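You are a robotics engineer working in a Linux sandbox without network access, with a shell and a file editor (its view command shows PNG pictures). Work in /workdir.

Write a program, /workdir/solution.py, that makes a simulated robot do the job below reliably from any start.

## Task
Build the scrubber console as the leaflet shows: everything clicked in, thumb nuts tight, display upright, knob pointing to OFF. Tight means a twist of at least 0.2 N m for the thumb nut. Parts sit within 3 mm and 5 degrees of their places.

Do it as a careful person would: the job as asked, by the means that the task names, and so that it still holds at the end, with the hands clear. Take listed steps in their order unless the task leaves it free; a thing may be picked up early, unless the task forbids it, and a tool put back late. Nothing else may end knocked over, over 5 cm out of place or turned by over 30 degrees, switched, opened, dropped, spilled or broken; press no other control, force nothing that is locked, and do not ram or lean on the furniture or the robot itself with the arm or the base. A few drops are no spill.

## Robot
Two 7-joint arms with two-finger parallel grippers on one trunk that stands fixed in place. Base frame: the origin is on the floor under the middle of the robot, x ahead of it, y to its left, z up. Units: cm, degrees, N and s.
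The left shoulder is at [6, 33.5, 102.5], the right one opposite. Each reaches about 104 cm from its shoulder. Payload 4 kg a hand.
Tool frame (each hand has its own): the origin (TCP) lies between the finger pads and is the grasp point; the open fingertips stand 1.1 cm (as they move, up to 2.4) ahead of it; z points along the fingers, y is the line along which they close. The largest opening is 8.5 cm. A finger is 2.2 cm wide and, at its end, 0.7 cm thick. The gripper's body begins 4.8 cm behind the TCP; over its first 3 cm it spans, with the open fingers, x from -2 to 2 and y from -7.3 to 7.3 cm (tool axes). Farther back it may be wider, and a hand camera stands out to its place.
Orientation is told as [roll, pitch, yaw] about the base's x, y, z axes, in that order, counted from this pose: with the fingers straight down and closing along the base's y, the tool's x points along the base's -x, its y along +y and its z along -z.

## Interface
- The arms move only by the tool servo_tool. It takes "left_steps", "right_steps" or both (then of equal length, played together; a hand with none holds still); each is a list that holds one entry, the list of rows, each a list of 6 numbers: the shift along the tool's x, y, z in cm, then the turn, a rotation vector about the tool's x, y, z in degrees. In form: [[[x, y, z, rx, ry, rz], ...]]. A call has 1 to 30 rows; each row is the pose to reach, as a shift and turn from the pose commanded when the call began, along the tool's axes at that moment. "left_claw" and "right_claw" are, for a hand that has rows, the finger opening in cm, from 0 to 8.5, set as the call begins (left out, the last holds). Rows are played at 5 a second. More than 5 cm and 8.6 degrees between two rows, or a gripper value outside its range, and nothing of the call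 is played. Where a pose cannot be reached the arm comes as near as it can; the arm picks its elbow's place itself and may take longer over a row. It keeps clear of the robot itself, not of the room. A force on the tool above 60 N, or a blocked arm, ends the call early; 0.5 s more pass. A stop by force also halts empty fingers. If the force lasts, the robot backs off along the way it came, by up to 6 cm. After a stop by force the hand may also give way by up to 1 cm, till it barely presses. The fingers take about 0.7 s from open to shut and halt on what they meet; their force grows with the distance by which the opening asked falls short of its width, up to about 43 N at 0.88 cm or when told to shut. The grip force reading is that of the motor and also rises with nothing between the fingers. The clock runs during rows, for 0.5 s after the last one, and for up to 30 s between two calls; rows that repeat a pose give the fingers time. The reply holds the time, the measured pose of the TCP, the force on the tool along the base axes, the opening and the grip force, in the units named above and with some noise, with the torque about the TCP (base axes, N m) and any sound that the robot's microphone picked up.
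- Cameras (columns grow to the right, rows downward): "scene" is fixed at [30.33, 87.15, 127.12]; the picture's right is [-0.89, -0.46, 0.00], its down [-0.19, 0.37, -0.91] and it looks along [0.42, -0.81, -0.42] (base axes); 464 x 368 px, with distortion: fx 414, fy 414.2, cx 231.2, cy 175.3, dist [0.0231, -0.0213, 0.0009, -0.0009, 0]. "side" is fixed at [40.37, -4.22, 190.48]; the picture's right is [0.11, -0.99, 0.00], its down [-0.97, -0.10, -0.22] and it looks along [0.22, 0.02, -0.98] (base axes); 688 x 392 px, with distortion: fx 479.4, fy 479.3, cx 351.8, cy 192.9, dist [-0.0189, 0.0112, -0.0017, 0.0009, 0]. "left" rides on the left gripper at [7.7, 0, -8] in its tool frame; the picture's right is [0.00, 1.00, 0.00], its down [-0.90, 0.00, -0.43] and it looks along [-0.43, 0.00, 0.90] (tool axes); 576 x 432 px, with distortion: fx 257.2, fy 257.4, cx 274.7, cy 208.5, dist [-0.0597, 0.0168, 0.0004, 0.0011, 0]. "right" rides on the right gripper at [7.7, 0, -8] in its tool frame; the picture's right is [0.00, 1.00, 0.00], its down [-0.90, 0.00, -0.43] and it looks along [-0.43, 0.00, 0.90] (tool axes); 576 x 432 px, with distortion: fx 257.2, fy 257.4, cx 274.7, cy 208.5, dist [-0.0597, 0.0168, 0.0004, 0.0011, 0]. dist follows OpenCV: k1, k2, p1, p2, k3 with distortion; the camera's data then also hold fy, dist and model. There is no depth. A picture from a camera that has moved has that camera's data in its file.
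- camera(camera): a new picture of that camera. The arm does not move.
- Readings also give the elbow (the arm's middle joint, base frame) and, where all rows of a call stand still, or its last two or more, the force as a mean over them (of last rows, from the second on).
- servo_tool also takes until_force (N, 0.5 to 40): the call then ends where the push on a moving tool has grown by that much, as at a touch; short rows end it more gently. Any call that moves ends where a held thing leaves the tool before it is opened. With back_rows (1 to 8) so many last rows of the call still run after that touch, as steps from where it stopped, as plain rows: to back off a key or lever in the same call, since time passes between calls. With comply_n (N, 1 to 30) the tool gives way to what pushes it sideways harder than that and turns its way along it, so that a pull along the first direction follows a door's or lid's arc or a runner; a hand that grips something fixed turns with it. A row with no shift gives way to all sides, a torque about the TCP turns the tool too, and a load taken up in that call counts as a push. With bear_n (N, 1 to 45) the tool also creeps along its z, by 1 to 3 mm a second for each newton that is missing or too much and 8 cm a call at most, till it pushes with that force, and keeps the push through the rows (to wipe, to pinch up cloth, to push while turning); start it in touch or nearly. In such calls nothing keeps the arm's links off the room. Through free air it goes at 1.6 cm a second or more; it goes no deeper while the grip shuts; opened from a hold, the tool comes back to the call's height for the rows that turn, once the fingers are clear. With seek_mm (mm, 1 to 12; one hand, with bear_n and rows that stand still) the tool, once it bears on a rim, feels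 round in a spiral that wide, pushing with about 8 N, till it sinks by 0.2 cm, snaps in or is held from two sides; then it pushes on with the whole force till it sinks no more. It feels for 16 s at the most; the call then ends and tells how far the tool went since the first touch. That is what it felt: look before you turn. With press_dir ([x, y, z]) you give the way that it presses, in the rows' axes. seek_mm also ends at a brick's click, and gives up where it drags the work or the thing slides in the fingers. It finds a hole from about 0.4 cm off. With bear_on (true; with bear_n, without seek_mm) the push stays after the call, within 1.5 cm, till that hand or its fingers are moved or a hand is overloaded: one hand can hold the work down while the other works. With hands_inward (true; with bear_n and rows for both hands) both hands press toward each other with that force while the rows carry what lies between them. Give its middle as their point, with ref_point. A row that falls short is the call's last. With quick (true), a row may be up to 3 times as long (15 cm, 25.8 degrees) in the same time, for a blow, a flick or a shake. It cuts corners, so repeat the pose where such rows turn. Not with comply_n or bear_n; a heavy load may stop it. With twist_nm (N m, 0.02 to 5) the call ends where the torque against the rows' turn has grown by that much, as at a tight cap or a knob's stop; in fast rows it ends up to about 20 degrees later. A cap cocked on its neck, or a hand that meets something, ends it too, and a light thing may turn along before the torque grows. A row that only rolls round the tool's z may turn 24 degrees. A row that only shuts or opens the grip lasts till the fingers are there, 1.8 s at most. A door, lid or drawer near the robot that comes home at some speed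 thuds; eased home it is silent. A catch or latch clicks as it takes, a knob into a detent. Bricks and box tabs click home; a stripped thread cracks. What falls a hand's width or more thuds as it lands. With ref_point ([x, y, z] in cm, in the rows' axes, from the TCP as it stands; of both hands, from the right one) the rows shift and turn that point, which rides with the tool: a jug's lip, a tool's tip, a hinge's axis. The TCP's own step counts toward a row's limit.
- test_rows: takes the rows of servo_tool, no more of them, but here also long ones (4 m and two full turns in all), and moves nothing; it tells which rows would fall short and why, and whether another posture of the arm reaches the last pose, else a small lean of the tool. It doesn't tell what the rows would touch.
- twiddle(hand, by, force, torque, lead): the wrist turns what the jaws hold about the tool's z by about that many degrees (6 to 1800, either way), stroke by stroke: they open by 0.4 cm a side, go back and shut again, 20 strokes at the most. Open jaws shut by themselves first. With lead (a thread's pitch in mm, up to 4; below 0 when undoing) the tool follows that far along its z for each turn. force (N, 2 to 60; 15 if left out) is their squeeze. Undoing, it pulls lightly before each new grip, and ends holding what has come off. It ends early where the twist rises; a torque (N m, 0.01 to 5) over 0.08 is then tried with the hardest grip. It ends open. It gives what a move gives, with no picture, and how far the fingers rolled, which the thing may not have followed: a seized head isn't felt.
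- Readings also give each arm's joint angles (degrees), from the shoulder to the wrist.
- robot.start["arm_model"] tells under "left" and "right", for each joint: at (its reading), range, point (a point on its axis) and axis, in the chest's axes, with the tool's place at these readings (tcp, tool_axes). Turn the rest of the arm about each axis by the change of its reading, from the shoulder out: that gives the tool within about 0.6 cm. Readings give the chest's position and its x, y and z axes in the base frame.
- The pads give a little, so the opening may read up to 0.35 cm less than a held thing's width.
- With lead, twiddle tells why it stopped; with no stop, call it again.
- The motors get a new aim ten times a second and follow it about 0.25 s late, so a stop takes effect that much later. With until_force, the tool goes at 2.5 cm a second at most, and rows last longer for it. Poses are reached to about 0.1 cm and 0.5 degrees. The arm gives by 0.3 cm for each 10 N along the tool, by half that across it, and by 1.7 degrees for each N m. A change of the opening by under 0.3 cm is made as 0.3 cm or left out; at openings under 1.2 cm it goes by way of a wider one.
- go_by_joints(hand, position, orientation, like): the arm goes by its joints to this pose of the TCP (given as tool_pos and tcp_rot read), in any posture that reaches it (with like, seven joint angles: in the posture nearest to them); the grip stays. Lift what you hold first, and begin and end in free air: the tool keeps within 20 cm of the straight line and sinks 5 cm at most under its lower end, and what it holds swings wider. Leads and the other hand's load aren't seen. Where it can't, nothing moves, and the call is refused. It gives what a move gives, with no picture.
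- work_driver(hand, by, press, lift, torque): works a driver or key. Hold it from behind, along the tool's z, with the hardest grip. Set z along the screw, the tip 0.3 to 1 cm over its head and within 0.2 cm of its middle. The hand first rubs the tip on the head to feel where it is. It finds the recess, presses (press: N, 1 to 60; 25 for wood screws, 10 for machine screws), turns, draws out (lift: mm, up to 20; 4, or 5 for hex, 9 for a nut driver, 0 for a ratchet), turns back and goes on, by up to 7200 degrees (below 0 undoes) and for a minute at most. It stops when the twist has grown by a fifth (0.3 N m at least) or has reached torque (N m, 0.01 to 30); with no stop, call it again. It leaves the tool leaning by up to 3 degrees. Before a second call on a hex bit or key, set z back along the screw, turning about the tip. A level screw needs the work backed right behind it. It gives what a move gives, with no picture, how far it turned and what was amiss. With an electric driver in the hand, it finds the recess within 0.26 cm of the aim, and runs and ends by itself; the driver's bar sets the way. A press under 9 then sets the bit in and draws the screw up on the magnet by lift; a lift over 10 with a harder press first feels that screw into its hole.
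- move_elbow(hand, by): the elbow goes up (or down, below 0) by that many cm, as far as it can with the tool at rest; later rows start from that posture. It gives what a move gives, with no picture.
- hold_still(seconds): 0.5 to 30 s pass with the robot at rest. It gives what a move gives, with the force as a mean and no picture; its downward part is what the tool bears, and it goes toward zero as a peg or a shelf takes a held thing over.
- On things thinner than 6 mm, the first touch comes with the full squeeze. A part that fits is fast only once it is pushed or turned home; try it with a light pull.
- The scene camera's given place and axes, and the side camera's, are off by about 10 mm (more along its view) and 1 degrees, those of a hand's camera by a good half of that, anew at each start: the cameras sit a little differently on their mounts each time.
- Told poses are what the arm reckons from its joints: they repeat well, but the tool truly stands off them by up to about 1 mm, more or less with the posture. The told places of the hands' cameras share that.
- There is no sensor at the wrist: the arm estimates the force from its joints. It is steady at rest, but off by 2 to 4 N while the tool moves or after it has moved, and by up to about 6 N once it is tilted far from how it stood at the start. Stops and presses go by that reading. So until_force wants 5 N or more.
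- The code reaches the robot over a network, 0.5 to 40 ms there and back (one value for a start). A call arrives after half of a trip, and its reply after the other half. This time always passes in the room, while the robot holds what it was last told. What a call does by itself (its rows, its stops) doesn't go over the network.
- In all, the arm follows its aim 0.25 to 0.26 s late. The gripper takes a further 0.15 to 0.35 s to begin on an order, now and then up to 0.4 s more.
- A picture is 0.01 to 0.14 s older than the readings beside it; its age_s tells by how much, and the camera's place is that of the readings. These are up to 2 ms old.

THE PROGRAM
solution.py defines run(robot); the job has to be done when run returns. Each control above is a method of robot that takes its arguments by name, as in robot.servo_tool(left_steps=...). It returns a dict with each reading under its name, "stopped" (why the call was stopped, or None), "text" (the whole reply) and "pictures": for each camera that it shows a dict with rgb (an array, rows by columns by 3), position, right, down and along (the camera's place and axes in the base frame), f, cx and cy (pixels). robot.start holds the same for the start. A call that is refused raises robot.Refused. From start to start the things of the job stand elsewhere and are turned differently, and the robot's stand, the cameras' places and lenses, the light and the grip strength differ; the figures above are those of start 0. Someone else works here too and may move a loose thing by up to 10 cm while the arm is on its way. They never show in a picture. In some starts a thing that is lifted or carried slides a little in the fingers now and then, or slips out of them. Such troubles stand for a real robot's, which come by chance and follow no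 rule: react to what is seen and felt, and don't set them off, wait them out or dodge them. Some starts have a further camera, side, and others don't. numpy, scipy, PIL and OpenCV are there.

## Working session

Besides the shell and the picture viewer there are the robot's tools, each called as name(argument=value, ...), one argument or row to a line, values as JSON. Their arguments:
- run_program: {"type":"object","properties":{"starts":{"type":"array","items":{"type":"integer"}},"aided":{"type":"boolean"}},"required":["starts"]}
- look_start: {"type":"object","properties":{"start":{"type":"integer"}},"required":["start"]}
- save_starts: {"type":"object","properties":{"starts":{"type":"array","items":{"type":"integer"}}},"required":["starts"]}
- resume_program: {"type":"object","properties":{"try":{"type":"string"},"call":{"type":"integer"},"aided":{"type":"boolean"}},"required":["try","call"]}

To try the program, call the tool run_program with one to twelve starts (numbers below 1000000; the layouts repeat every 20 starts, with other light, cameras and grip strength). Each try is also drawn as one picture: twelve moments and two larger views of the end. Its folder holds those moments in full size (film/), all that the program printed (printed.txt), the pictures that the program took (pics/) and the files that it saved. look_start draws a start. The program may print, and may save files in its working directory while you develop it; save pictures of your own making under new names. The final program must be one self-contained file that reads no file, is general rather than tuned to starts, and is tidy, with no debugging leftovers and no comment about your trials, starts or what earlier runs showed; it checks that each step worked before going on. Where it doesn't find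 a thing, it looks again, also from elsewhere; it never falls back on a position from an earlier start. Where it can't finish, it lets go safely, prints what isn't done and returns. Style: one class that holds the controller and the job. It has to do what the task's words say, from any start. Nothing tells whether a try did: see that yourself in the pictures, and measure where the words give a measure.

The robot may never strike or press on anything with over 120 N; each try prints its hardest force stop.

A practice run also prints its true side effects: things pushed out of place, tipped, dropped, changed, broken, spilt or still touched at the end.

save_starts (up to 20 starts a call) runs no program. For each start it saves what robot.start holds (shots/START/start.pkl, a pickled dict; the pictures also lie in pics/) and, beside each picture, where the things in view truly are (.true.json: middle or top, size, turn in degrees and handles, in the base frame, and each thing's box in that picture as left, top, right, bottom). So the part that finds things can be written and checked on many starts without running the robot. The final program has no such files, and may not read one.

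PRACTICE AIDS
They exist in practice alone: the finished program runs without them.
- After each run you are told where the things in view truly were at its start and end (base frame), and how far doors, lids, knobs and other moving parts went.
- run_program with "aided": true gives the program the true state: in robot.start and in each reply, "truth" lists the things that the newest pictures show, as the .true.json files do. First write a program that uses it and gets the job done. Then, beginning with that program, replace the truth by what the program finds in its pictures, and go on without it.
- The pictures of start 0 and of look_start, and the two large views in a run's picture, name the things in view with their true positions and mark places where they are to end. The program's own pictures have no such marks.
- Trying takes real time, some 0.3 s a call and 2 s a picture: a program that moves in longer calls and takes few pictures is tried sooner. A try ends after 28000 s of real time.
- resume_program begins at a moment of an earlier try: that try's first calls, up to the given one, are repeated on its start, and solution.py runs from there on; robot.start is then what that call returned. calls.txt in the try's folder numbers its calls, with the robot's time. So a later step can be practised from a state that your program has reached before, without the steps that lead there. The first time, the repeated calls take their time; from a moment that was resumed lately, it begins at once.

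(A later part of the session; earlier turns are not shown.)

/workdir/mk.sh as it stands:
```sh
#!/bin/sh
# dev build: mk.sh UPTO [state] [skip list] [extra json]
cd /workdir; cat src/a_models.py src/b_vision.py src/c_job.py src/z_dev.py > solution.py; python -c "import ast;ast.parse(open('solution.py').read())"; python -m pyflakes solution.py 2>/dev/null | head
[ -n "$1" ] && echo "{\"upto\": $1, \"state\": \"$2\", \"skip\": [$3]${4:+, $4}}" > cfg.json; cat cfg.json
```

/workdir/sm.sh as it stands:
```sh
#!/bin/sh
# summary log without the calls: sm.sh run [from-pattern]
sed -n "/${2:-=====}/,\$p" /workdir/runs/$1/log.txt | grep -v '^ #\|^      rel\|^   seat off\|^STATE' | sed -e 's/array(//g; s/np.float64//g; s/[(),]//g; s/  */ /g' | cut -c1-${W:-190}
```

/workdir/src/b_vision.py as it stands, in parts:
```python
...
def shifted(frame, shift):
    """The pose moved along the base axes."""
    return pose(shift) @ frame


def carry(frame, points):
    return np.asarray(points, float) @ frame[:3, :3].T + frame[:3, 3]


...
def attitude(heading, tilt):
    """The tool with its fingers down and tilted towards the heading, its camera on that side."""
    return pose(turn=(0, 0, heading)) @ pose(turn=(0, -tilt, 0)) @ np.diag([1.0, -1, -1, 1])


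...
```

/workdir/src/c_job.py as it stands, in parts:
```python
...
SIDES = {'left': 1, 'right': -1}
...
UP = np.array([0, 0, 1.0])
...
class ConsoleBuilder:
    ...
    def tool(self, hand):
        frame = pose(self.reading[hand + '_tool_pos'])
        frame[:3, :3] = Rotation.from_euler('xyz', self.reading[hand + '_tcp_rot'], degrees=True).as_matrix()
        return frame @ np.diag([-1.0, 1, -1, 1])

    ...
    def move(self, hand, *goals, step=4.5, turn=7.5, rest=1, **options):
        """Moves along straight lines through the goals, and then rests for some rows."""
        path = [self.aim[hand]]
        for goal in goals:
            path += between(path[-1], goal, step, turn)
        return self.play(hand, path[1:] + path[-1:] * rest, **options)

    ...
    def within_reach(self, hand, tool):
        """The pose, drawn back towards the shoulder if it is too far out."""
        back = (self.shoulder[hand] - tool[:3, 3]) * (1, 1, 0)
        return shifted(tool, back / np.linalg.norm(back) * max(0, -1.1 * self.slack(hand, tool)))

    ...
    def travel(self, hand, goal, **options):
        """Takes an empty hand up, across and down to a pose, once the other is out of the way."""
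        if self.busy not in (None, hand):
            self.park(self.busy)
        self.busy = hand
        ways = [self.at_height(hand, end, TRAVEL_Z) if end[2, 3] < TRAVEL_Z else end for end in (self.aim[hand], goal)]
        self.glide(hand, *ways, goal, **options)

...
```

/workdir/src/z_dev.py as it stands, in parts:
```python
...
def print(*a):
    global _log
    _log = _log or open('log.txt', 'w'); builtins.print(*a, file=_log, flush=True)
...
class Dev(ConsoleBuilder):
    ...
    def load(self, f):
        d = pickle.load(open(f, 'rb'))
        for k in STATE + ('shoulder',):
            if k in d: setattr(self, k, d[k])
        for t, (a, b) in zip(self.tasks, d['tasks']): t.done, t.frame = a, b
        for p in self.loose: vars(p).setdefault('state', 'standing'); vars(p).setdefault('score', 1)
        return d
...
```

```bash
cd /workdir; sec(){ ./sm.sh $1 | awk -v k="$2" -v n="${3:-1}" '/^=====/{on=0; if ($0=="===== " k) {c++; if (c==n) on=1}} on' ; }; sec 026_start2 relay | head -16; echo; sec 026_start2 "yellow fuse" | head -26; echo; sec 026_start2 display | head -8; echo; sec 026_start2 "white button" | head -22
```

```text
===== relay
plan relay standing [53.99 8.18 74. ] yaw -84.0 lean 0.0 left head 6 tilt 16 room 1.00 0.2s
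close relay [54.05 8.34 74. ] yaw -91.6 lean 0.0 true [[54.0 8.3 75.3] -91.0 0]
sight relay mid [54.06 8.34 75.3 ] yaw -91.6 lean 0.1 moved [ 0. -0. -0.] share 0.42 true [[54.0 8.4 75.3] -91.0 0] 
DROPPED relay from [54.05 8.34 74. ] at [64.06 7.06 79.55]
The relay: dropped on purpose.
study relay [66.12 24.14 75.3 ] -> 'fallen' [66.31 24.39 74.5 ] 'yaw 90 lean 90' fit [0.5] true [[59.2 14.0 75.3] -102.0 0]
rescue relay left [66.31 25.88 76.38] head -90 tilt 60->-30 w 2.80 0.5s
The relay: the fingers did not get hold of it.
study relay [66.31 24.39 74.5 ] -> 'fallen' [66.01 24.65 75.14] 'yaw 90 lean 90' fit [0.47] true [[59.2 14.0 75.3] -102.0 0]
rescue relay left [66.01 26.13 76.38] head -90 tilt 60->-30 w 2.80 0.6s
The relay: the fingers did not get hold of it.
study relay [66.01 24.65 75.14] -> 'fallen' [65.27 25.58 75.73] 'yaw -90 lean 90' fit [0.48] true [[59.2 14.0 75.3] -102.0 0]
rescue relay left [64.03 25.58 77.02] head -0 tilt 60->-30 w 2.80 0.6s
The relay: the fingers did not get hold of it.
study relay [65.27 25.58 75.73] -> 'fallen' [65.48 27.29 74.85] 'yaw -90 lean 90' fit [0.49] true [[59.2 14.0 75.3] -102.0 0]

===== yellow fuse
plan yellow fuse standing [55.47 20.72 74. ] yaw -60.0 lean 0.0 right head 30 tilt 20 room 1.00 0.2s
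close yellow fuse [55.38 20.51 74. ] yaw -61.4 lean 0.0 true [[55.4 20.6 75.2] -61.0 0]
sight yellow fuse mid [55.4 20.42 75.25] yaw -61.3 lean 0.2 moved [ 0.03 -0.09 0. ] share 0.97 true [[55.4 20.5 75.3] -62.0 1] 
DROPPED yellow fuse from [55.38 20.51 74. ] at [65.91 5.08 81.17]
The yellow fuse: dropped on purpose.
suspects yellow fuse [[64.28 2.91 75.2 ]] true [[54.7 25.7 75.3] -95.0 0 [55.3 30.3 75.2] -64.0 0 [64.3 2.9 74.7] -176.0 90] 0.6s
study yellow fuse [64.28 2.91 75.2 ] -> 'fallen' [64.31 2.87 74.75] 'yaw 180 lean 90' fit [0.86] true [[64.3 2.9 74.7] -176.0 90]
rescue yellow fuse left [64.31 2.87 76.68] head -0 tilt 0->0 w 2.50 1.3s
setdown [64.22 40.77 74.75] yaw -169.8 lean 90.0 head 10
study yellow fuse [64. 42. 74.75] -> 'fallen' [63.95 41.91 74.75] 'yaw 10 lean 90' fit [1.13] true [[63.9 41.9 75.3] -169.0 90]
rescue yellow fuse left [64.21 40.41 76.42] head 100 tilt 60->-30 w 2.20 0.6s
setdown [63.99 42. 74.01] yaw -130.1 lean 0.2 head -40
study yellow fuse [64. 42. 75.26] -> 'standing' [64.42 41.53 75.31] 'yaw 50 lean 0' fit [1.14] true [[64.4 41.5 75.9] 50.0 0]
plan yellow fuse standing [64.42 41.53 74.06] yaw -130.0 lean 0.0 left head -40 tilt 20 room 1.00 0.1s
close yellow fuse None true [[64.4 41.5 75.9] 50.0 0]
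suspects yellow fuse [[64.71 42.25 75.2 ]] true [[54.7 25.7 75.3] -95.0 0 [55.3 30.3 75.2] -64.0 0 [64.4 41.5 75.9] 50.0 0] 0.8s
study yellow fuse [64.71 42.25 75.2 ] -> 'standing' [64.42 41.52 75.31] 'yaw 50 lean 0' fit [1.05] true [[64.4 41.5 75.9] 50.0 0]
plan yellow fuse standing [64.42 41.52 74.06] yaw -130.0 lean 0.0 left head -40 tilt 20 room 0.57 0.1s
close yellow fuse None true [[64.4 41.5 75.9] 50.0 0]
suspects yellow fuse [[64.71 42.17 75.2 ]] true [[54.7 25.7 75.3] -95.0 0 [55.3 30.3 75.2] -64.0 0 [64.4 41.5 75.9] 50.0 0] 0.6s
study yellow fuse [64.71 42.17 75.2 ] -> 'standing' [64.43 41.53 75.26] 'yaw 50 lean 0' fit [1.07] true [[64.4 41.5 75.9] 50.0 0]
plan yellow fuse standing [64.43 41.53 74.01] yaw -130.0 lean 0.0 left head -40 tilt 20 room 0.53 0.1s
close yellow fuse None true [[64.4 41.5 75.9] 50.0 0]
suspects yellow fuse [[64.73 42.29 75.2 ]] true [[54.7 25.7 75.3] -95.0 0 [55.3 30.3 75.2] -64.0 0 [64.4 41.5 75.9] 50.0 0] 0.5s
study yellow fuse [64.73 42.29 75.2 ] -> 'standing' [64.43 41.52 75.34] 'yaw 50 lean 0' fit [1.06] true [[64.4 41.5 75.9] 50.0 0]

===== display
suspects display [[60.21 1.61 75.2 ]] true [[60.2 1.5 75.0] -69.0 0] 0.4s
study display [60.21 1.61 75.2 ] -> 'fallen' [60.27 1.47 75. ] 'yaw -70 lean 0' fit [0.88] true [[60.2 1.5 75.0] -69.0 0]
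rescue display left [60.17 1.74 77.24] head -70 tilt 10->10 w 3.40 0.5s
SHORT [ 1.13 0.39 -4.6 ] [ 1.92 1.86 -4.24]
The display: the fingers did not get hold of it.
SHORT [-0.36 -0.75 -0. ] [ 1.04 1.13 -3.77]
study display [60.27 1.47 75. ] -> 'fallen' [60.22 1.51 75. ] 'yaw -70 lean 0' fit [0.87] true [[60.2 1.5 75.0] -69.0 0]

===== white button
plan white button standing [ 60.79 -37.16 74. ] yaw -90.3 lean 0.0 right head -0 tilt 16 room 1.00 1.7s
SHORT [-3.08 0.57 -1.58] [ 0.85 0.84 -4.22]
close white button [ 60.82 -37.12 74. ] yaw -90.3 lean 0.0 true [[60.9 -37.0 75.2] -66.0 0]
sight white button mid [ 60.82 -37.25 75.23] yaw -90.3 lean 0.0 moved [ 0. -0.13 0. ] share 0.51 true [[60.9 -37.1 75.3] -66.0 1] 
DROPPED white button from [ 60.82 -37.12 74. ] at [ 66.14 -21.01 77.65]
The white button: dropped on purpose.
SHORT [ 4.35 0.69 -4.69] [-0.04 -3.44 -0.08]
study white button [ 50.05 -45.33 75.22] -> None fit [0.05] true [[54.7 -23.8 75.2] -124.0 0]
suspects white button [[ 67.56 -24.17 75.2 ]] true [[54.7 -23.8 75.2] -124.0 0 [63.0 -22.9 75.2] -58.0 0 [67.5 -23.9 75.2] 68.0 180] 0.8s
study white button [ 67.56 -24.17 75.2 ] -> 'fallen' [ 67.47 -24.05 75.23] 'yaw 0 lean 180' fit [0.89] true [[67.5 -23.9 75.2] 68.0 180]
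rescue white button right [ 68.11 -25.17 76.81] head -60 tilt -30->60 w 2.83 3.8s
setdown [ 65.85 -53.58 75.42] yaw 70.0 lean 90.0 head -20
SHORT [ 4.28 0.78 -4.76] [ 0.34 -2.64 0.09]
study white button [ 50.05 -45.33 75.22] -> None fit [0.15] true [[66.9 -54.2 75.5] 70.0 90]
study white button [ 67. -54. 75.42] -> 'fallen' [ 66.86 -54.28 75.42] 'yaw 70 lean 90' fit [0.86] true [[66.9 -54.2 75.5] 70.0 90]
rescue white button right [ 66.96 -54.32 77.11] head -20 tilt 10->10 w 2.84 0.4s
setdown [ 65.85 -53.58 75.42] yaw 70.2 lean 90.1 head -20
SHORT [ 4.33 0.7 -4.61] [ 0.04 -3.14 -0.32]
study white button [ 50.05 -45.33 75.22] -> None fit [0.03] true [[66.9 -54.0 75.4] 70.0 90]
study white button [ 67. -54. 75.42] -> 'fallen' [ 66.86 -54.07 75.42] 'yaw 70 lean 90' fit [0.87] true [[66.9 -54.0 75.4] 70.0 90]
rescue white button right [ 66.95 -54.11 77.11] head -20 tilt 10->10 w 2.84 0.4s
```

```bash
cd /workdir; grep -h -B1 '^SHORT' runs/026_*/log.txt | grep -v '^--' | paste - - | python -c "
import sys,re,collections
d=collections.OrderedDict()
for l in sys.stdin:
    a,b=l.split('SHORT'); e=[float(x) for x in re.findall(r'-?[\d.]+',b)]
    m=re.search(r'#\d+ [\d.]+ (\w) \d+r .*?-> \[(.*?)\].* w[\d.]+ (.*)',a)
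    if not m: continue
    if max(map(abs,e[:3]))<0.7: k='small'
    else: k=(m.group(1),tuple(round(float(x)/3)*3 for x in m.group(2).split(',')))
    d.setdefault(k,[]).append((e,m.group(3)[:200]))
for k,v in d.items(): print(k,len(v),v[0])
"; grep -h 'joints allow' -r runs/026_start2/calls.txt | head -3; head -c 600 runs/026_start2/calls.txt
```

```text
('l', (63, 48, 81)) 1 ([-1.43, 0.28, -1.97, 2.66, 4.52, -10.0], "['left hand out of reach, approached as far as the arm can: row 22 (row 22: joint 6, 7 at its end (1 is at the shoulder); short by 0.3 cm and 4.0 degrees)']\t")
('l', (60, 45, 87)) 1 ([1.27, 1.64, -4.06, 8.92, -29.94, 11.31], "['left hand out of reach, approached as far as the arm can: row 1 (row 1: joint 6, 7 at its end (1 is at the shoulder); short by 3.8 cm and 0.0 degrees)']\t")
('l', (54, 6, 90)) 6 ([-2.46, 1.18, -10.88, 9.22, -1.98, -14.44], "['left hand out of reach, approached as far as the arm can: row 12 (row 12: joint 7 at its end (1 is at the shoulder); short by 1.8 cm and 3.0 degrees)']\t")
('l', (69, 15, 99)) 5 ([-1.7, -12.57, -11.86, 10.28, -2.22, -17.71], '\t')
('l', (33, 48, 114)) 1 ([-9.52, -3.19, -18.42, 10.67, -2.2, -17.42], '\t')
('l', (75, 9, 87)) 2 ([-0.23, -2.6, -3.88, -0.22, 0.24, 0.39], "['left hand out of reach, approached as far as the arm can: row 1 (row 1: joint 7 at its end (1 is at the shoulder); short by 1.5 cm and 0.0 degrees)']\t")
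('l', (75, 6, 87)) 2 ([-0.21, -1.75, -4.79, -0.65, 0.56, 2.57], '\t')
('l', (69, 54, 84)) 2 ([11.76, -2.79, -1.19, -5.51, 5.63, 14.51], '\t')
small 5 ([0.08, -0.06, 0.4, 0.06, -0.2, 0.09], '\t')
('l', (78, 9, 87)) 5 ([-0.11, -2.65, -3.78, -0.08, 0.16, -0.09], "['left hand out of reach, approached as far as the arm can: row 1 (row 1: joint 7 at its end (1 is at the shoulder); short by 1.5 cm and 0.0 degrees)']\t")
('l', (60, 54, 84)) 1 ([4.51, -2.62, -3.0, -2.23, 2.03, 6.25], '\t')
('l', (66, 54, 81)) 1 ([7.58, -2.77, -1.76, -4.17, 4.05, 9.62], '\t')
('l', (72, 0, 84)) 5 ([-0.69, -4.27, -1.11, -0.73, -0.07, 2.57], "['left hand out of reach, approached as far as the arm can: row 2 (row 2: joint 7 at its end (1 is at the shoulder); short by 2.3 cm and 1.0 degrees)']\t")
('l', (69, 0, 90)) 3 ([0.01, -3.81, -7.23, -11.16, 6.4, 18.93], '\t')
('l', (84, 9, 90)) 2 ([43.94, 26.0, 3.09, -27.73, 34.33, 46.77], "['left hand out of reach, approached as far as the arm can: row 1 (row 1: joint 4 at its end (1 is at the shoulder); short by 1.9 cm and 1.0 degrees)']\t")
('l', (81, 6, 90)) 1 ([43.24, 29.83, 2.1, -29.73, 29.97, 49.82], "['left hand out of reach, approached as far as the arm can: row 1 (row 1: joint 4 at its end (1 is at the shoulder); short by 1.8 cm and 1.0 degrees)']\t")
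('l', (69, -3, 90)) 2 ([0.12, -2.53, -8.22, -15.1, 6.21, 29.86], '\t')
('l', (81, 3, 93)) 1 ([44.04, 33.23, 0.51, -27.39, 29.51, 61.64], "['left hand out of reach, approached as far as the arm can: row 1 (row 1: joint 4 at its end (1 is at the shoulder); short by 1.9 cm and 1.0 degrees)']\t")
('l', (78, 3, 93)) 1 ([42.42, 34.36, 0.97, -31.48, 26.51, 56.58], "['left hand out of reach, approached as far as the arm can: row 1 (row 1: joint 4 at its end (1 is at the shoulder); short by 1.9 cm and 1.0 degrees)']\t")
('l', (72, 3, 84)) 1 ([-2.34, -9.37, -2.45, 1.08, 0.11, -2.97], "['left hand out of reach, approached as far as the arm can: row 18 (row 18: joint 7 at its end (1 is at the shoulder); short by 1.5 cm and 0.0 degrees)']\t")
('l', (72, 3, 81)) 2 ([-2.82, -7.45, -0.31, -0.07, -0.44, -0.11], '\t')
('l', (78, 6, 87)) 1 ([-0.05, -1.94, -4.7, -0.91, 0.63, 2.61], '\t')
('l', (78, 57, 84)) 1 ([19.99, -3.08, 1.25, -9.81, 8.38, 21.7], '\t')
('r', (60, -51, 78)) 1 ([-1.04, 0.12, -1.49, 0.31, 0.79, -1.05], "['right hand out of reach, approached as far as the arm can: row 20 (row 20: joint 6, 7 at its end (1 is at the shoulder); short by 0.7 cm and 1.0 degrees)']\t")
('r', (57, -51, 81)) 1 ([0.88, 0.61, 1.52, 8.35, -33.4, 39.62], "['right hand out of reach, approached as far as the arm can: row 1 (row 1: joint 6, 7 at its end (1 is at the shoulder); short by 2.3 cm and 0.0 degrees)']\t")
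('r', (57, -51, 84)) 2 ([5.73, 7.55, 0.99, -2.8, -64.23, 41.66], "['right hand out of reach, approached as far as the arm can: row 1 (row 1: joint 6, 7 at its end (1 is at the shoulder); short by 1.0 cm and 0.0 degrees)']\t")
('r', (57, -51, 87)) 1 ([2.62, 0.49, -3.13, 1.0, -55.3, 19.91], "['right hand out of reach, approached as far as the arm can: row 1 (row 1: joint 6, 7 at its end (1 is at the shoulder); short by 0.9 cm and 0.0 degrees)']\t")
('l', (60, 0, 87)) 4 ([1.13, 0.39, -4.6, 1.92, 1.86, -4.24], "['left hand out of reach, approached as far as the arm can: row 13 (row 13: joint 7 at its end (1 is at the shoulder); short by 0.5 cm and 5.0 degrees)']\t")
('l', (72, 3, 87)) 1 ([-0.36, -0.75, -0.0, 1.04, 1.13, -3.77], '\t')
('l', (72, 3, 90)) 4 ([0.1, -0.59, -1.16, 1.33, 1.21, -3.32], '\t')
('l', (60, 3, 87)) 2 ([0.82, 0.19, -4.52, 1.23, 1.28, -3.35], "['left hand out of reach, approached as far as the arm can: row 13 (row 13: joint 7 at its end (1 is at the shoulder); short by 0.2 cm and 4.0 degrees)']\t")
('l', (48, 45, 99)) 1 ([-3.08, 0.57, -1.58, 0.85, 0.84, -4.22], '\t')
('r', (45, -39, 87)) 50 ([4.35, 0.69, -4.69, -0.04, -3.44, -0.08], "['right hand out of reach, approached as far as the arm can: row 6 (row 6: joint 4 at its end (1 is at the shoulder); short by 0.8 cm and 3.0 degrees)']\t")
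('l', (60, -21, 90)) 5 ([-1.45, -0.21, -9.48, 4.3, -1.13, -6.58], "['left hand out of reach, approached as far as the arm can: row 17 (row 17: joint 7 at its end (1 is at the shoulder); short by 2.8 cm and 3.0 degrees)']\t")
('l', (66, 9, 93)) 3 ([-5.09, -6.54, -6.11, 3.78, -1.23, -7.07], '\t')
('l', (66, 9, 90)) 1 ([-5.16, -6.51, -5.66, 4.11, -1.05, -6.88], '\t')
('l', (51, -9, 87)) 1 ([-5.19, -1.47, -4.88, 2.08, -1.0, -7.49], '\t')
('r', (69, -3, 90)) 1 ([-2.51, -1.12, 0.23, 0.03, 9.62, -0.2], "['right hand out of reach, approached as far as the arm can: row 3 (row 3: joint 7 at its end (1 is at the shoulder); short by 0.7 cm and 2.0 degrees)']\t")
1 5.2 s servo_tool
2 6.5 s servo_tool
3 11.4 s servo_tool
4 12.7 s servo_tool
5 16.2 s servo_tool
6 16.2 s camera
7 19.9 s servo_tool
8 19.9 s camera
9 23.0 s servo_tool
10 23.0 s camera
11 25.7 s servo_tool
12 25.7 s camera
13 28.5 s servo_tool
14 28.5 s camera
15 31.9 s servo_tool
16 31.9 s camera
17 35.1 s servo_tool
18 35.1 s camera
19 39.1 s servo_tool
20 42.6 s servo_tool
21 42.6 s camera
22 46.3 s servo_tool
23 46.3 s camera
24 49.5 s servo_tool
25 49.5 s camera
26 52.2 s servo_tool
27 52.2 s camera
28 54.5 s servo_tool
29 54.5 s camera
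30 56.9 s servo_tool
31 56.9 s camera
32 60.5 s se
```

```bash
cd /workdir; python -c "
import pickle,numpy as np
np.set_printoptions(suppress=True,precision=3,linewidth=200)
for s in (0,2,15):
  d=pickle.load(open(f'shots/{s}/start.pkl','rb'))
  print(s,d['chest position'],d['left_joint angles'],d['right_joint angles'])
d=pickle.load(open(f'shots/0/start.pkl','rb'))
for h in ('left','right'):
    m=d['arm_model'][h]
    for k,v in m.items(): print(h,k,np.array(v).round(3).tolist())
"; grep -m3 'joint 7 at' runs/026_start2/log.txt | cut -c1-400; ls runs/026_start2 | grep -v 'snap\|state'; grep -m2 -A12 'out of reach' runs/026_start2/printed.txt
```

```text
0 [-0.02, -0.01, 102.47] [3.4, 17.4, -31.3, 82.4, 9.0, 82.6, 145.3] [-37.5, 31.1, -76.4, 82.3, 30.1, 89.6, 143.1]
2 [0.0, -0.0, 102.47] [1.1, 26.1, -26.9, 77.9, 11.7, 78.7, 152.1] [-35.7, 32.2, -72.0, 88.9, 30.9, 81.4, 141.6]
15 [-0.01, 0.0, 102.46] [-8.5, 28.7, -43.3, 76.8, 19.3, 81.9, 146.1] [-52.0, 5.3, -3.7, 95.1, 0.3, 79.7, -131.7]
left at [3.39, 17.43, -31.35, 82.39, 9.04, 82.62, 145.33]
left range [[-175.0, 175.0], [-126.0, 126.0], [-175.0, 175.0], [2.0, 145.0], [-175.0, 175.0], [-117.0, 117.0], [-175.0, 175.0]]
left point [[6.0, 33.0, -12.84], [6.03, 33.54, 0.0], [12.36, 33.8, 20.07], [18.3, 32.9, 40.24], [34.95, 20.61, 37.69], [43.58, 14.61, 36.34], [43.59, 14.58, 19.6]]
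left axis [[0.0, 0.0, -1.0], [0.059, 0.998, 0.0], [0.299, -0.018, 0.954], [0.546, 0.823, -0.156], [0.815, -0.565, -0.127], [0.569, 0.822, -0.0], [0.001, -0.001, -1.0]]
 #1049 1929.7 l 17r {'claw': 4.8} -> [59.91, 1.32, 87.46] F[-2.2, 0.2, 1.4] M[-0.13, -0.4, 0.04] w4.83 ['left hand out of reach, approached as far as the arm can: row 13 (row 13: joint 7 at its end (1 is at the shoulder); short by 0.5 cm and 5.0 degrees)']
 #1050 1930.9 l 5r {'claw': 4.8} -> [59.99, 1.56, 85.12] F[0.1, 2.0, 1.2] M[-0.29, 0.02, -0.06] w4.83 ['left hand out of reach, approached as far as the arm can: row 1 (row 1: joint 7 at its end (1 is at the shoulder); short by 1.6 cm and 1.0 degrees)']
 #1054 1937.1 l 8r {} -> [60.01, 1.75, 87.16] F[-0.6, 2.2, -0.3] M[-0.37, -0.09, -0.19] w4.81 ['left hand out of reach, approached as far as the arm can: row 4 (row 4: joint 7 at its end (1 is at the shoulder); short by 1.6 cm and 0.0 degrees)']
calls.txt
film
film.png
log.txt
pics
printed.txt
solution.pyTraceback (most recent call last):
  File "<string>", line 10, in <module>
    for k,v in m.items(): print(h,k,np.array(v).round(3).tolist())
                                    ~~~~~~~~~~~~~~~~~^^^
numpy._core._exceptions._UFuncOutputCastingError: Cannot cast ufunc 'multiply' output from dtype('float64') to dtype('bool') with casting rule 'same_kind'
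```

```bash
cd /workdir; cp exp.py exp_drop.py; cat > exp.py <<'E'
out = []
def rec(hand, tag):
    r = b.reading; out.append((hand, tag, b.tool(hand), np.array(r[hand + '_joint angles']), np.array(r[hand + '_elbow']), 'out of reach' in r['text']))
    if 'out of reach' in r['text']: b.aim[hand] = b.tool(hand)
    pickle.dump(out, open('joints.pkl', 'wb'))
for hand, side in (('right', -1), ('left', 1)):
    for x, y in (((60, 50), (60, 8)) if side < 0 else ((60, 50), (66, 28), (60, 8))):
        at = lambda h, t: b.within_reach(hand, shifted(attitude(h * side, t), (x, y * side, 88)))
        b.travel(hand, at(0, 20), opening=4); rec(hand, 'neutral')
        for h in (-90, -50, 50, 90, 0):
            for t in (20, -30, 20, 60, 20):
                b.move(hand, at(h, t), turn=8.4, rest=0); rec(hand, (x, y, h, t))
            b.move(hand, at(0, 20), turn=8.4, rest=0); rec(hand, 'neutral')
E
./mk.sh -1 015_start1/state_34.pkl
```

```text
{"upto": -1, "state": "015_start1/state_34.pkl", "skip": []}
```

resume_program(
  try="015_start1",
  call=34,
)

```text
start 1: the program ran to its end; ended at 379 s after 156 calls; force stops 0; side effects: none; picture: runs/027_start1/film.png
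truly, at the start (base frame, cm): relay board middle [84.8, -27.2, 75.2], turned -82.0 degrees; console fascia middle [78.6, 34.2, 75.0], turned -112.0 degrees; plug-in relay middle [60.0, 12.4, 75.3], turned -81.0 degrees; plug-in relay middle [59.7, 18.3, 75.3], turned -96.0 degrees; cartridge fuse middle [56.7, 27.0, 75.2], turned -74.0 degrees; cartridge fuse middle [61.2, 41.9, 75.2], turned -92.0 degrees; cartridge fuse middle [55.6, 22.6, 75.2], turned -83.0 degrees; thumb nut middle [74.0, -28.7, 74.7], turned -85.0 degrees; thumb nut middle [73.7, -21.1, 74.7], turned -102.0 degrees; push button middle [54.4, -28.2, 75.2], turned -121.0 degrees; push button middle [64.1, -25.6, 75.2], turned -107.0 degrees; push button middle [57.9, -38.0, 75.2], turned -65.0 degrees; signal lens middle [54.9, -13.8, 75.3], turned -65.0 degrees; signal lens middle [62.3, -18.6, 75.3], turned -99.0 degrees; stop button middle [66.2, -37.1, 76.0], turned -94.0 degrees; hour display middle [56.7, 3.2, 75.0], turned -112.0 degrees
truly, at the end (base frame, cm): relay board middle [84.8, -27.2, 75.2], turned -82.0 degrees; console fascia middle [78.6, 34.2, 75.0], turned -112.0 degrees; plug-in relay middle [60.0, 12.4, 75.3], turned -81.0 degrees; plug-in relay middle [59.7, 18.3, 75.3], turned -96.0 degrees; cartridge fuse middle [56.7, 27.0, 75.2], turned -74.0 degrees; cartridge fuse middle [61.2, 41.9, 75.2], turned -92.0 degrees; cartridge fuse middle [55.6, 22.6, 75.2], turned -83.0 degrees; thumb nut middle [74.0, -28.7, 74.7], turned -85.0 degrees; thumb nut middle [73.7, -21.1, 74.7], turned -102.0 degrees; push button middle [54.4, -28.2, 75.2], turned -121.0 degrees; push button middle [64.1, -25.6, 75.2], turned -107.0 degrees; push button middle [57.9, -38.0, 75.2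], turned -65.0 degrees; signal lens middle [54.9, -13.8, 75.3], turned -65.0 degrees; signal lens middle [62.3, -18.6, 75.3], turned -99.0 degrees; stop button middle [66.2, -37.1, 76.0], turned -94.0 degrees; hour display middle [56.7, 3.2, 75.0], turned -112.0 degrees
```

```bash
cd /workdir; cat > t1.py <<'E'
exec(open('/workdir/t_snap.py').read())
O=pickle.load(open('runs/027_start1/joints.pkl','rb'))
for hand,tag,T,j,e,short in O:
    if tag!='neutral' and tag[3]==20 and not short: continue
    S=np.array([6,33.5*SIDES[hand],102.5]); W=carry(T,(0,0,-31)); a=(W-S)/np.linalg.norm(W-S); up=UP-a*a[2]; up/=np.linalg.norm(up); out=np.cross(up,a)*SIDES[hand]
    print(hand[0],tag,j.round().astype(int),'d %.0f'%np.linalg.norm(W-S),'sw %.0f'%np.degrees(np.arctan2((e-S)@out,(e-S)@up)),'SHORT'*short)
E
python t1.py
```

```text
r neutral [-29  34 -10  98  -3  30  23] d 49 sw 7 
r (60, 50, -90, -30) [-10  44 -15  82  46  64  65] d 56 sw 12 
r (60, 50, -90, 60) [-51  79 -48  37  -5 101 114] d 69 sw 49 
r neutral [-27  34  -8  98  -5  30  24] d 49 sw 6 
r (60, 50, -50, -30) [-7 56 -6 55 28 89 47] d 65 sw 6 
r (60, 50, -50, 60) [-75  68 -57  88 -13  43 104] d 52 sw 52 
r neutral [-28  34  -9  98  -5  30  25] d 49 sw 6 
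r (60, 50, 50, -30) [-25  68  -4  29 -10 110 -28] d 71 sw 5 
r (60, 50, 50, 60) [ 48  64  68 123  13 -14 -82] d 37 sw -56 
r neutral [-35  35 -21  98  10  30  12] d 48 sw 13 
r (60, 50, 90, -30) [-30  54   3  59 -28  85 -51] d 64 sw -1 
r (60, 50, 90, 60) [  36   63   50   86   22   52 -111] d 55 sw -42 
r neutral [-36  35 -22  98  11  30  11] d 49 sw 14 
r (60, 50, 0, -30) [-14  71  -1  21   8 116  15] d 72 sw 5 
r (60, 50, 0, 60) [-64  52 -45 130  10 -40  37] d 32 sw 35 
r neutral [-27  34  -8  98  -5  30  25] d 49 sw 6 
r neutral [ 38  37  13  91   3  35 -31] d 52 sw -7 
r (60, 8, -90, -30) [ 34  62 -10  42  32  96  48] d 69 sw 11 
r (60, 8, -90, 60) [-31  71 -60  85  -7  42  97] d 54 sw 56 
r neutral [ 39  37  15  92   1  34 -29] d 52 sw -9 
r (60, 8, -50, -30) [ 30  69   0  25  10 114  22] d 72 sw 3 
r (60, 8, -50, 60) [-19  50 -38 121  35 -30  16] d 37 sw 29 
r neutral [ 28  37  -3  91  20  36 -44] d 52 sw 3 
r (60, 8, 50, -30) [  9  58  -8  51 -20  85 -59] d 67 sw 8 
r (60, 8, 50, 60) [  69   62   36   76   33   61 -117] d 59 sw -30 
r neutral [ 28  37  -2  91  19  36 -44] d 52 sw 2 
r (60, 8, 90, -30) [  8  44  -4  81 -34  54 -80] d 56 sw 4 
r (60, 8, 90, 60) [  51   80   34   25   16  115 -120] d 72 sw -30 
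r neutral [ 29  37  -1  91  19  36 -44] d 52 sw 2 
r (60, 8, 0, -30) [ 17  70 -12  25   0 113 -24] d 72 sw 15 
r (60, 8, 0, 60) [ 86  66  70 123  23 -26 -86] d 37 sw -58 
r neutral [ 25  37  -7  91  24  37 -47] d 52 sw 5 
l neutral [-24  33  -5  98  -8  31  28] d 49 sw 3 
l (60, 50, -90, -30) [-7 43 -9 83 42 62 67] d 55 sw 7 
l (60, 50, -90, 60) [-49  78 -43  37 -10 102 116] d 69 sw 44 
l neutral [-25  33  -5  98 -10  30  29] d 48 sw 3 
l (60, 50, -50, -30) [-5 56 -2 55 25 88 49] d 65 sw 3 
l (60, 50, -50, 60) [-73  66 -52  88 -20  45 109] d 52 sw 47 
l neutral [-25  33  -5  98 -10  30  29] d 49 sw 4 
l (60, 50, 50, -30) [-26  68  -7  29  -8 110 -29] d 71 sw 9 
l (60, 50, 50, 60) [ 48  64  68 123  13 -14 -82] d 37 sw -56 
l neutral [-36  35 -22  98  11  30  11] d 49 sw 14 
l (60, 50, 90, -30) [-30  54   2  59 -27  84 -51] d 64 sw -0 
l (60, 50, 90, 60) [  36   62   48   86   24   52 -112] d 55 sw -40 
l neutral [-35  35 -21  98  11  30  11] d 49 sw 13 
l (60, 50, 0, -30) [-15  72  -7  20  14 118  14] d 72 sw 10 
l (60, 50, 0, 60) [-41  41 -12 130  32 -49   2] d 32 sw 9 
l neutral [-46  39 -39  97  32  34  -6] d 49 sw 25 
l neutral [-11  40 -28  91  34  37 -33] d 52 sw 19 
l (66, 28, -90, -30) [  3  60 -40  57  59  92  49] d 65 sw 36 
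l (66, 28, -90, 60) [-44  86 -81  59  22  75  88] d 64 sw 81 
l neutral [-11  40 -27  91  34  37 -32] d 52 sw 18 
l (66, 28, -50, -30) [  9  73 -31  22  45 114  34] d 72 sw 33 
l (66, 28, -50, 60) [-58  74 -72 104  38  12  45] d 45 sw 67 
l neutral [-10  39 -26  91  32  36 -31] d 52 sw 17 
l (66, 28, 50, -30) [-10  69 -23  29  -2 103 -52] d 71 sw 24 
l (66, 28, 50, 60) [  47   52   26   97   63   44 -133] d 50 sw -19 
l neutral [-10  39 -26  91  32  36 -31] d 52 sw 17 
l (66, 28, 90, -30) [-20  54 -22  65 -13  68 -79] d 62 sw 19 
l (66, 28, 90, 60) [  34   70   18   46   36   93 -120] d 68 sw -15 
l neutral [-11  39 -27  91  33  37 -31] d 52 sw 18 
l (66, 28, 0, -30) [  2  70  -8  24   4 116  -6] d 72 sw 10 
l (66, 28, 0, 60) [ 33  45  35 129   8 -49 -30] d 34 sw -23 
l neutral [ -6  38 -18  92  23  34 -24] d 52 sw 12 
l neutral [ 24  37  -9  91  26  38 -49] d 52 sw 6 
l (60, 8, -90, -30) [ 28  64 -30  42  47 101  42] d 69 sw 29 
l (60, 8, -90, 60) [-35  80 -76  85  19  43  77] d 54 sw 73 
l neutral [ 25  37  -8  91  24  38 -48] d 52 sw 6 
l (60, 8, -50, -30) [ 30  70   0  24  10 114  22] d 72 sw 3 
l (60, 8, -50, 60) [-20  50 -38 120  35 -30  16] d 37 sw 29 
l neutral [ 28  37  -3  91  20  37 -44] d 52 sw 3 
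l (60, 8, 50, -30) [  9  58  -8  51 -20  85 -59] d 66 sw 8 
l (60, 8, 50, 60) [  69   62   36   76   33   61 -117] d 59 sw -30 
l neutral [ 28  37  -2  91  19  36 -44] d 52 sw 2 
l (60, 8, 90, -30) [  8  44  -4  81 -34  54 -81] d 56 sw 4 
l (60, 8, 90, 60) [  50   80   34   25   16  115 -120] d 72 sw -30 
l neutral [ 28  37  -3  91  20  37 -44] d 52 sw 3 
l (60, 8, 0, -30) [ 17  70 -12  24   0 114 -24] d 72 sw 15 
l (60, 8, 0, 60) [ 86  66  71 124  23 -26 -87] d 37 sw -60 
l neutral [ 25  37  -8  91  25  37 -48] d 52 sw 6 
```

```bash
cd /workdir; grep -h -o '.\{120\}the commanded pose.\{0,200\}' -r runs/00*/printed.txt runs/01*/printed.txt runs/01*/log.txt 2>/dev/null | sort | uniq | head -5; echo; grep -c 'out of reach' runs/023_*/log.txt runs/020_*/log.txt runs/021*/log.txt runs/026_*/log.txt; grep -h 'out of reach' runs/023_*/log.txt | head -5 | cut -c1-330; grep -h -o 'joints allow.\{0,200\}' -r runs/0*/printed.txt | head -3
```

```text
 3.1] M[-0.11, 0.28, 0.13] w2.21 ["stopped in row 7 (left hand): the force on the tool changed by as much as was asked; the commanded pose now lies on the row's line, as far along as the tool got"]
 3.5] M[0.58, 0.16, 0.2] w3.39 ["stopped in row 13 (right hand): the force on the tool changed by as much as was asked; the commanded pose now lies on the row's line, as far along as the tool got"]
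 so far: 1, the hardest at 65 N', "stopped in row 5 (left hand): the force on the tool changed by as much as was asked; the commanded pose now lies on the row's line, as far along as the tool got"]
, 2.3] M[-0.01, -0.1, 0.1] w2.82 ["stopped in row 8 (left hand): the force on the tool changed by as much as was asked; the commanded pose now lies on the row's line, as far along as the tool got"]
.87, 88.18] F[0.1, -0.1, -1.3] M[0.06, -0.21, 0.0] w2.37 ['stopped in row 4 (right hand): the held thing left the tool; the commanded pose is now the measured one']

runs/023_start10/log.txt:0
runs/023_start11/log.txt:0
runs/023_start14/log.txt:0
runs/023_start15/log.txt:9
runs/023_start16/log.txt:0
runs/023_start2/log.txt:0
runs/023_start3/log.txt:0
runs/023_start4/log.txt:0
runs/023_start5/log.txt:0
runs/023_start6/log.txt:0
runs/023_start7/log.txt:0
runs/023_start8/log.txt:0
runs/020_start1/log.txt:0
runs/021_start1/log.txt:0
runs/026_start11/log.txt:15
runs/026_start12/log.txt:191
runs/026_start13/log.txt:0
runs/026_start18/log.txt:18
runs/026_start2/log.txt:75
runs/026_start3/log.txt:16
 #3 11.6 r 28r {} -> [49.98, -40.03, 101.96] F[-1.6, 0.1, 0.9] M[-0.03, -0.08, -0.07] w8.52 ['right hand out of reach, approached as far as the arm can: row 16 (row 16: joint 6, 7 at its end (1 is at the shoulder); short by 0.1 cm and 3.0 degrees)']
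 #4 12.2 r 4r {} -> [49.84, -40.03, 101.97] F[-0.6, 0.2, 0.4] M[0.0, 0.04, -0.06] w8.52 ['right hand out of reach, approached as far as the arm can: row 1 (row 1: joint 6, 7 at its end (1 is at the shoulder); short by 0.1 cm and 7.0 degrees)']
 #20 41.4 r 15r {'claw': 8.5} -> [19.13, -39.63, 93.33] F[-0.6, -0.5, 0.9] M[0.12, -0.11, 0.09] w8.52 ["right hand out of reach, approached as far as the arm can: row 9 (row 9: the arm would meet the robot's body; short by 2.1 cm and 1.0 degrees)"]
 #22 43.5 r 19r {'claw': 8.5} -> [37.56, -28.68, 91.26] F[-3.3, -2.5, 0.5] M[0.11, -0.55, -0.15] w8.52 ['right hand out of reach, approached as far as the arm can: row 7 (row 7: joint 6, 7 at its end (1 is at the shoulder); short by 4.6 cm and 3.0 degrees)']
 #24 44.5 r 15r {'claw': 8.5} -> [37.55, -28.7, 91.27] F[-3.1, -2.3, 0.5] M[0.09, -0.53, -0.13] w8.52 ['right hand out of reach, approached as far as the arm can: row 2 (row 2: joint 6, 7 at its end (1 is at the shoulder); short by 3.5 cm and 7.0 degrees)']
joints allow a turn about the tool's z of: [50.0, -360.0]
joints allow a turn about the tool's z of: [360.0, 0.0]
joints allow a turn about the tool's z of: [180.0, -230.0]
```

```bash
cd /workdir; cat > sec.sh <<'E'
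#!/bin/sh
./sm.sh $1 | awk -v k="$2" -v n="${3:-1}" '/^=====/{on=0; if ($0=="===== " k) {c++; if (c==n) on=1}} on' | sed -e 's/ true \[\[.*\] .*\[\(.*\)\] \(-*[0-9.]* [0-9]*\)\] [0-9.]*s$/ .../' | head -${4:-20}
E
chmod +x sec.sh; ./sec.sh 026_start3 relay 1 14; ./sec.sh 026_start3 "purple lens" 1 12;  ./sec.sh 026_start3 "white button" 1 12; ./sec.sh 026_start3 "blue button" 1 16
```

```text
===== relay
plan relay standing [60.3 11.33 74. ] yaw -96.0 lean 0.0 left head -6 tilt 16 room 1.00 0.3s
close relay [60.19 11.18 74. ] yaw -95.6 lean 0.0 true [[60.2 11.2 75.3] -96.0 0]
The relay: the fingers did not get hold of it.
study relay [60.19 11.18 75.3 ] -> None fit [-1.11] true [[54.0 12.3 75.3] -98.0 0]
suspects relay [[54.02 12.19 75.2 ]] ...
study relay [54.02 12.19 75.2 ] -> 'standing' [54. 12.22 75.3 ] 'yaw 80 lean 0' fit [0.88] true [[54.0 12.3 75.3] -98.0 0]
plan relay standing [54. 12.22 74. ] yaw -100.0 lean 0.0 left head -10 tilt 16 room 1.00 0.2s
close relay [54. 12.23 74. ] yaw -98.1 lean 0.0 true [[54.0 12.3 75.3] -98.0 0]
sight relay mid [53.96 12.23 75.3 ] yaw -98.1 lean 0.0 moved [-0.04 0.01 -0. ] share 0.37 true [[54.0 12.2 75.3] -98.0 0] 
DROPPED relay from [54. 12.23 74. ] at [74.06 6.55 81.17]
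The relay: dropped on purpose.
study relay [71.6 23.98 75.3 ] -> 'fallen' [72.12 24.12 74.75] 'yaw 170 lean 90' fit [0.46] true [[62.0 18.6 75.3] -96.0 0]
rescue relay left [72.27 24.96 76.81] head 80 tilt -30->60 w 2.80 0.6s
===== purple lens
plan purple lens standing [52.51 -2.83 74. ] yaw -90.1 lean 0.0 right head 30 tilt 20 room 1.00 1.4s
close purple lens [52.7 -2.82 74. ] yaw -90.1 lean 0.0 true [[52.7 -2.8 75.3] -87.0 0]
sight purple lens mid [52.67 -2.84 75.32] yaw -90.1 lean 0.0 moved [-0.04 -0.02 -0. ] share 0.86 true [[52.7 -2.8 75.4] -88.0 0] 
DROPPED purple lens from [52.7 -2.82 74. ] at [63.61 -4.75 78.75]
The purple lens: dropped on purpose.
suspects purple lens [[63.08 -3.06 75.2 ]] ...
study purple lens [63.08 -3.06 75.2 ] -> 'fallen' [63.13 -2.95 75.17] 'yaw -140 lean 72' fit [0.79] true [[63.2 -3.0 75.1] -118.0 77]
rescue purple lens left [62.47 -2.16 78.81] head -50 tilt 40->-32 w 2.10 2.7s
The purple lens: the fingers did not get hold of it.
study purple lens [63.13 -2.95 75.17] -> 'fallen' [63.07 -3.04 75.17] 'yaw -140 lean 72' fit [1.08] true [[63.1 -3.1 75.0] -121.0 77]
rescue purple lens left [62.41 -2.25 78.81] head -50 tilt 40->-32 w 2.10 2.4s
===== white button
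plan white button standing [ 60.65 -35.68 74. ] yaw -90.1 lean 0.0 right head -0 tilt 16 room 1.00 1.6s
close white button [ 60.68 -35.63 74. ] yaw -90.1 lean 0.0 true [[60.6 -35.6 75.2] -121.0 0]
sight white button mid [ 60.63 -35.64 75.23] yaw -90.1 lean 0.0 moved [-0.05 -0.01 0. ] share 0.62 true [[60.7 -35.6 75.3] -121.0 0] 
DROPPED white button from [ 60.68 -35.63 74. ] at [ 61.97 -31.75 77.2 ]
The white button: dropped on purpose.
study white button [49.87 6.39 75.22] -> None fit [0.06] true [[53.4 -14.6 75.2] -84.0 0]
suspects white button [[ 61.52 -30.56 75.2 ]] ...
study white button [ 61.52 -30.56 75.2 ] -> 'fallen' [ 61.55 -30.54 75.42] 'yaw -170 lean 72' fit [0.84] true [[61.6 -30.5 75.4] -154.0 72]
rescue white button left [ 61.29 -29.08 76.86] head -80 tilt 40->-32 w 2.84 1.0s
SHORT [-1.45 -0.21 -9.48] [ 4.3 -1.13 -6.58]
The white button: the fingers did not get hold of it.
===== blue button
plan blue button standing [ 53.34 -14.54 74. ] yaw -90.1 lean 0.0 left head -50 tilt 16 room 1.00 2.5s
SHORT [-5.19 -1.47 -4.88] [ 2.08 -1. -7.49]
close blue button [ 53.48 -14.65 74. ] yaw -90.1 lean 0.0 true [[53.4 -14.6 75.2] -84.0 0]
sight blue button mid [ 53.43 -14.67 75.22] yaw -90.1 lean 0.1 moved [-0.04 -0.02 -0. ] share 0.78 true [[53.4 -14.6 75.3] -84.0 0] 
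sight blue button mid [71.4 4.65 83.37] yaw -59.9 lean 0.4 moved [ 0.02 0. -0. ] share 0.80 true [[71.4 4.7 83.4] -54.0 0] 
sight blue button mid [71.39 4.59 82.28] yaw -59.9 lean 0.4 moved [-0.01 0.02 0. ] share 0.81 true [[71.3 4.6 82.3] -54.0 0] 
sight blue button mid [71.4 4.59 83.42] yaw -60.4 lean 0.3 moved [-0.04 -0.04 -0. ] share 0.85 true [[71.4 4.6 83.5] -54.0 3] 
sight blue button mid [71.5 4.73 82.29] yaw -60.4 lean 0.3 moved [ 0.01 0.01 -0. ] share 0.85 true [[71.5 4.8 82.4] -54.0 3] 
The blue button: it does not go into its seat.
study blue button [ 53.48 -14.65 75.22] -> 'standing' [ 53.54 -14.63 75.22] 'yaw 0 lean 0' fit [0.99] true [[53.5 -14.6 75.2] -84.0 0]
plan blue button standing [ 53.54 -14.63 74. ] yaw -90.3 lean 0.0 right head 20 tilt 16 room 1.00 2.0s
close blue button [ 53.55 -14.64 74. ] yaw -90.3 lean 0.0 true [[53.5 -14.6 75.2] -84.0 0]
sight blue button mid [ 53.54 -14.58 75.22] yaw -90.3 lean 0.1 moved [-0.01 0.06 -0.01] share 0.80 true [[53.5 -14.6 75.3] -83.0 0] 
sight blue button mid [71.58 4.74 83.44] yaw -80.0 lean 0.2 moved [-0. 0.01 -0. ] share 0.80 true [[71.6 4.7 83.5] -73.0 0] 
sight blue button mid [71.56 4.75 82.27] yaw -80.0 lean 0.2 moved [-0. 0.02 -0. ] share 0.82 true [[71.6 4.7 82.3] -73.0 0] 
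```

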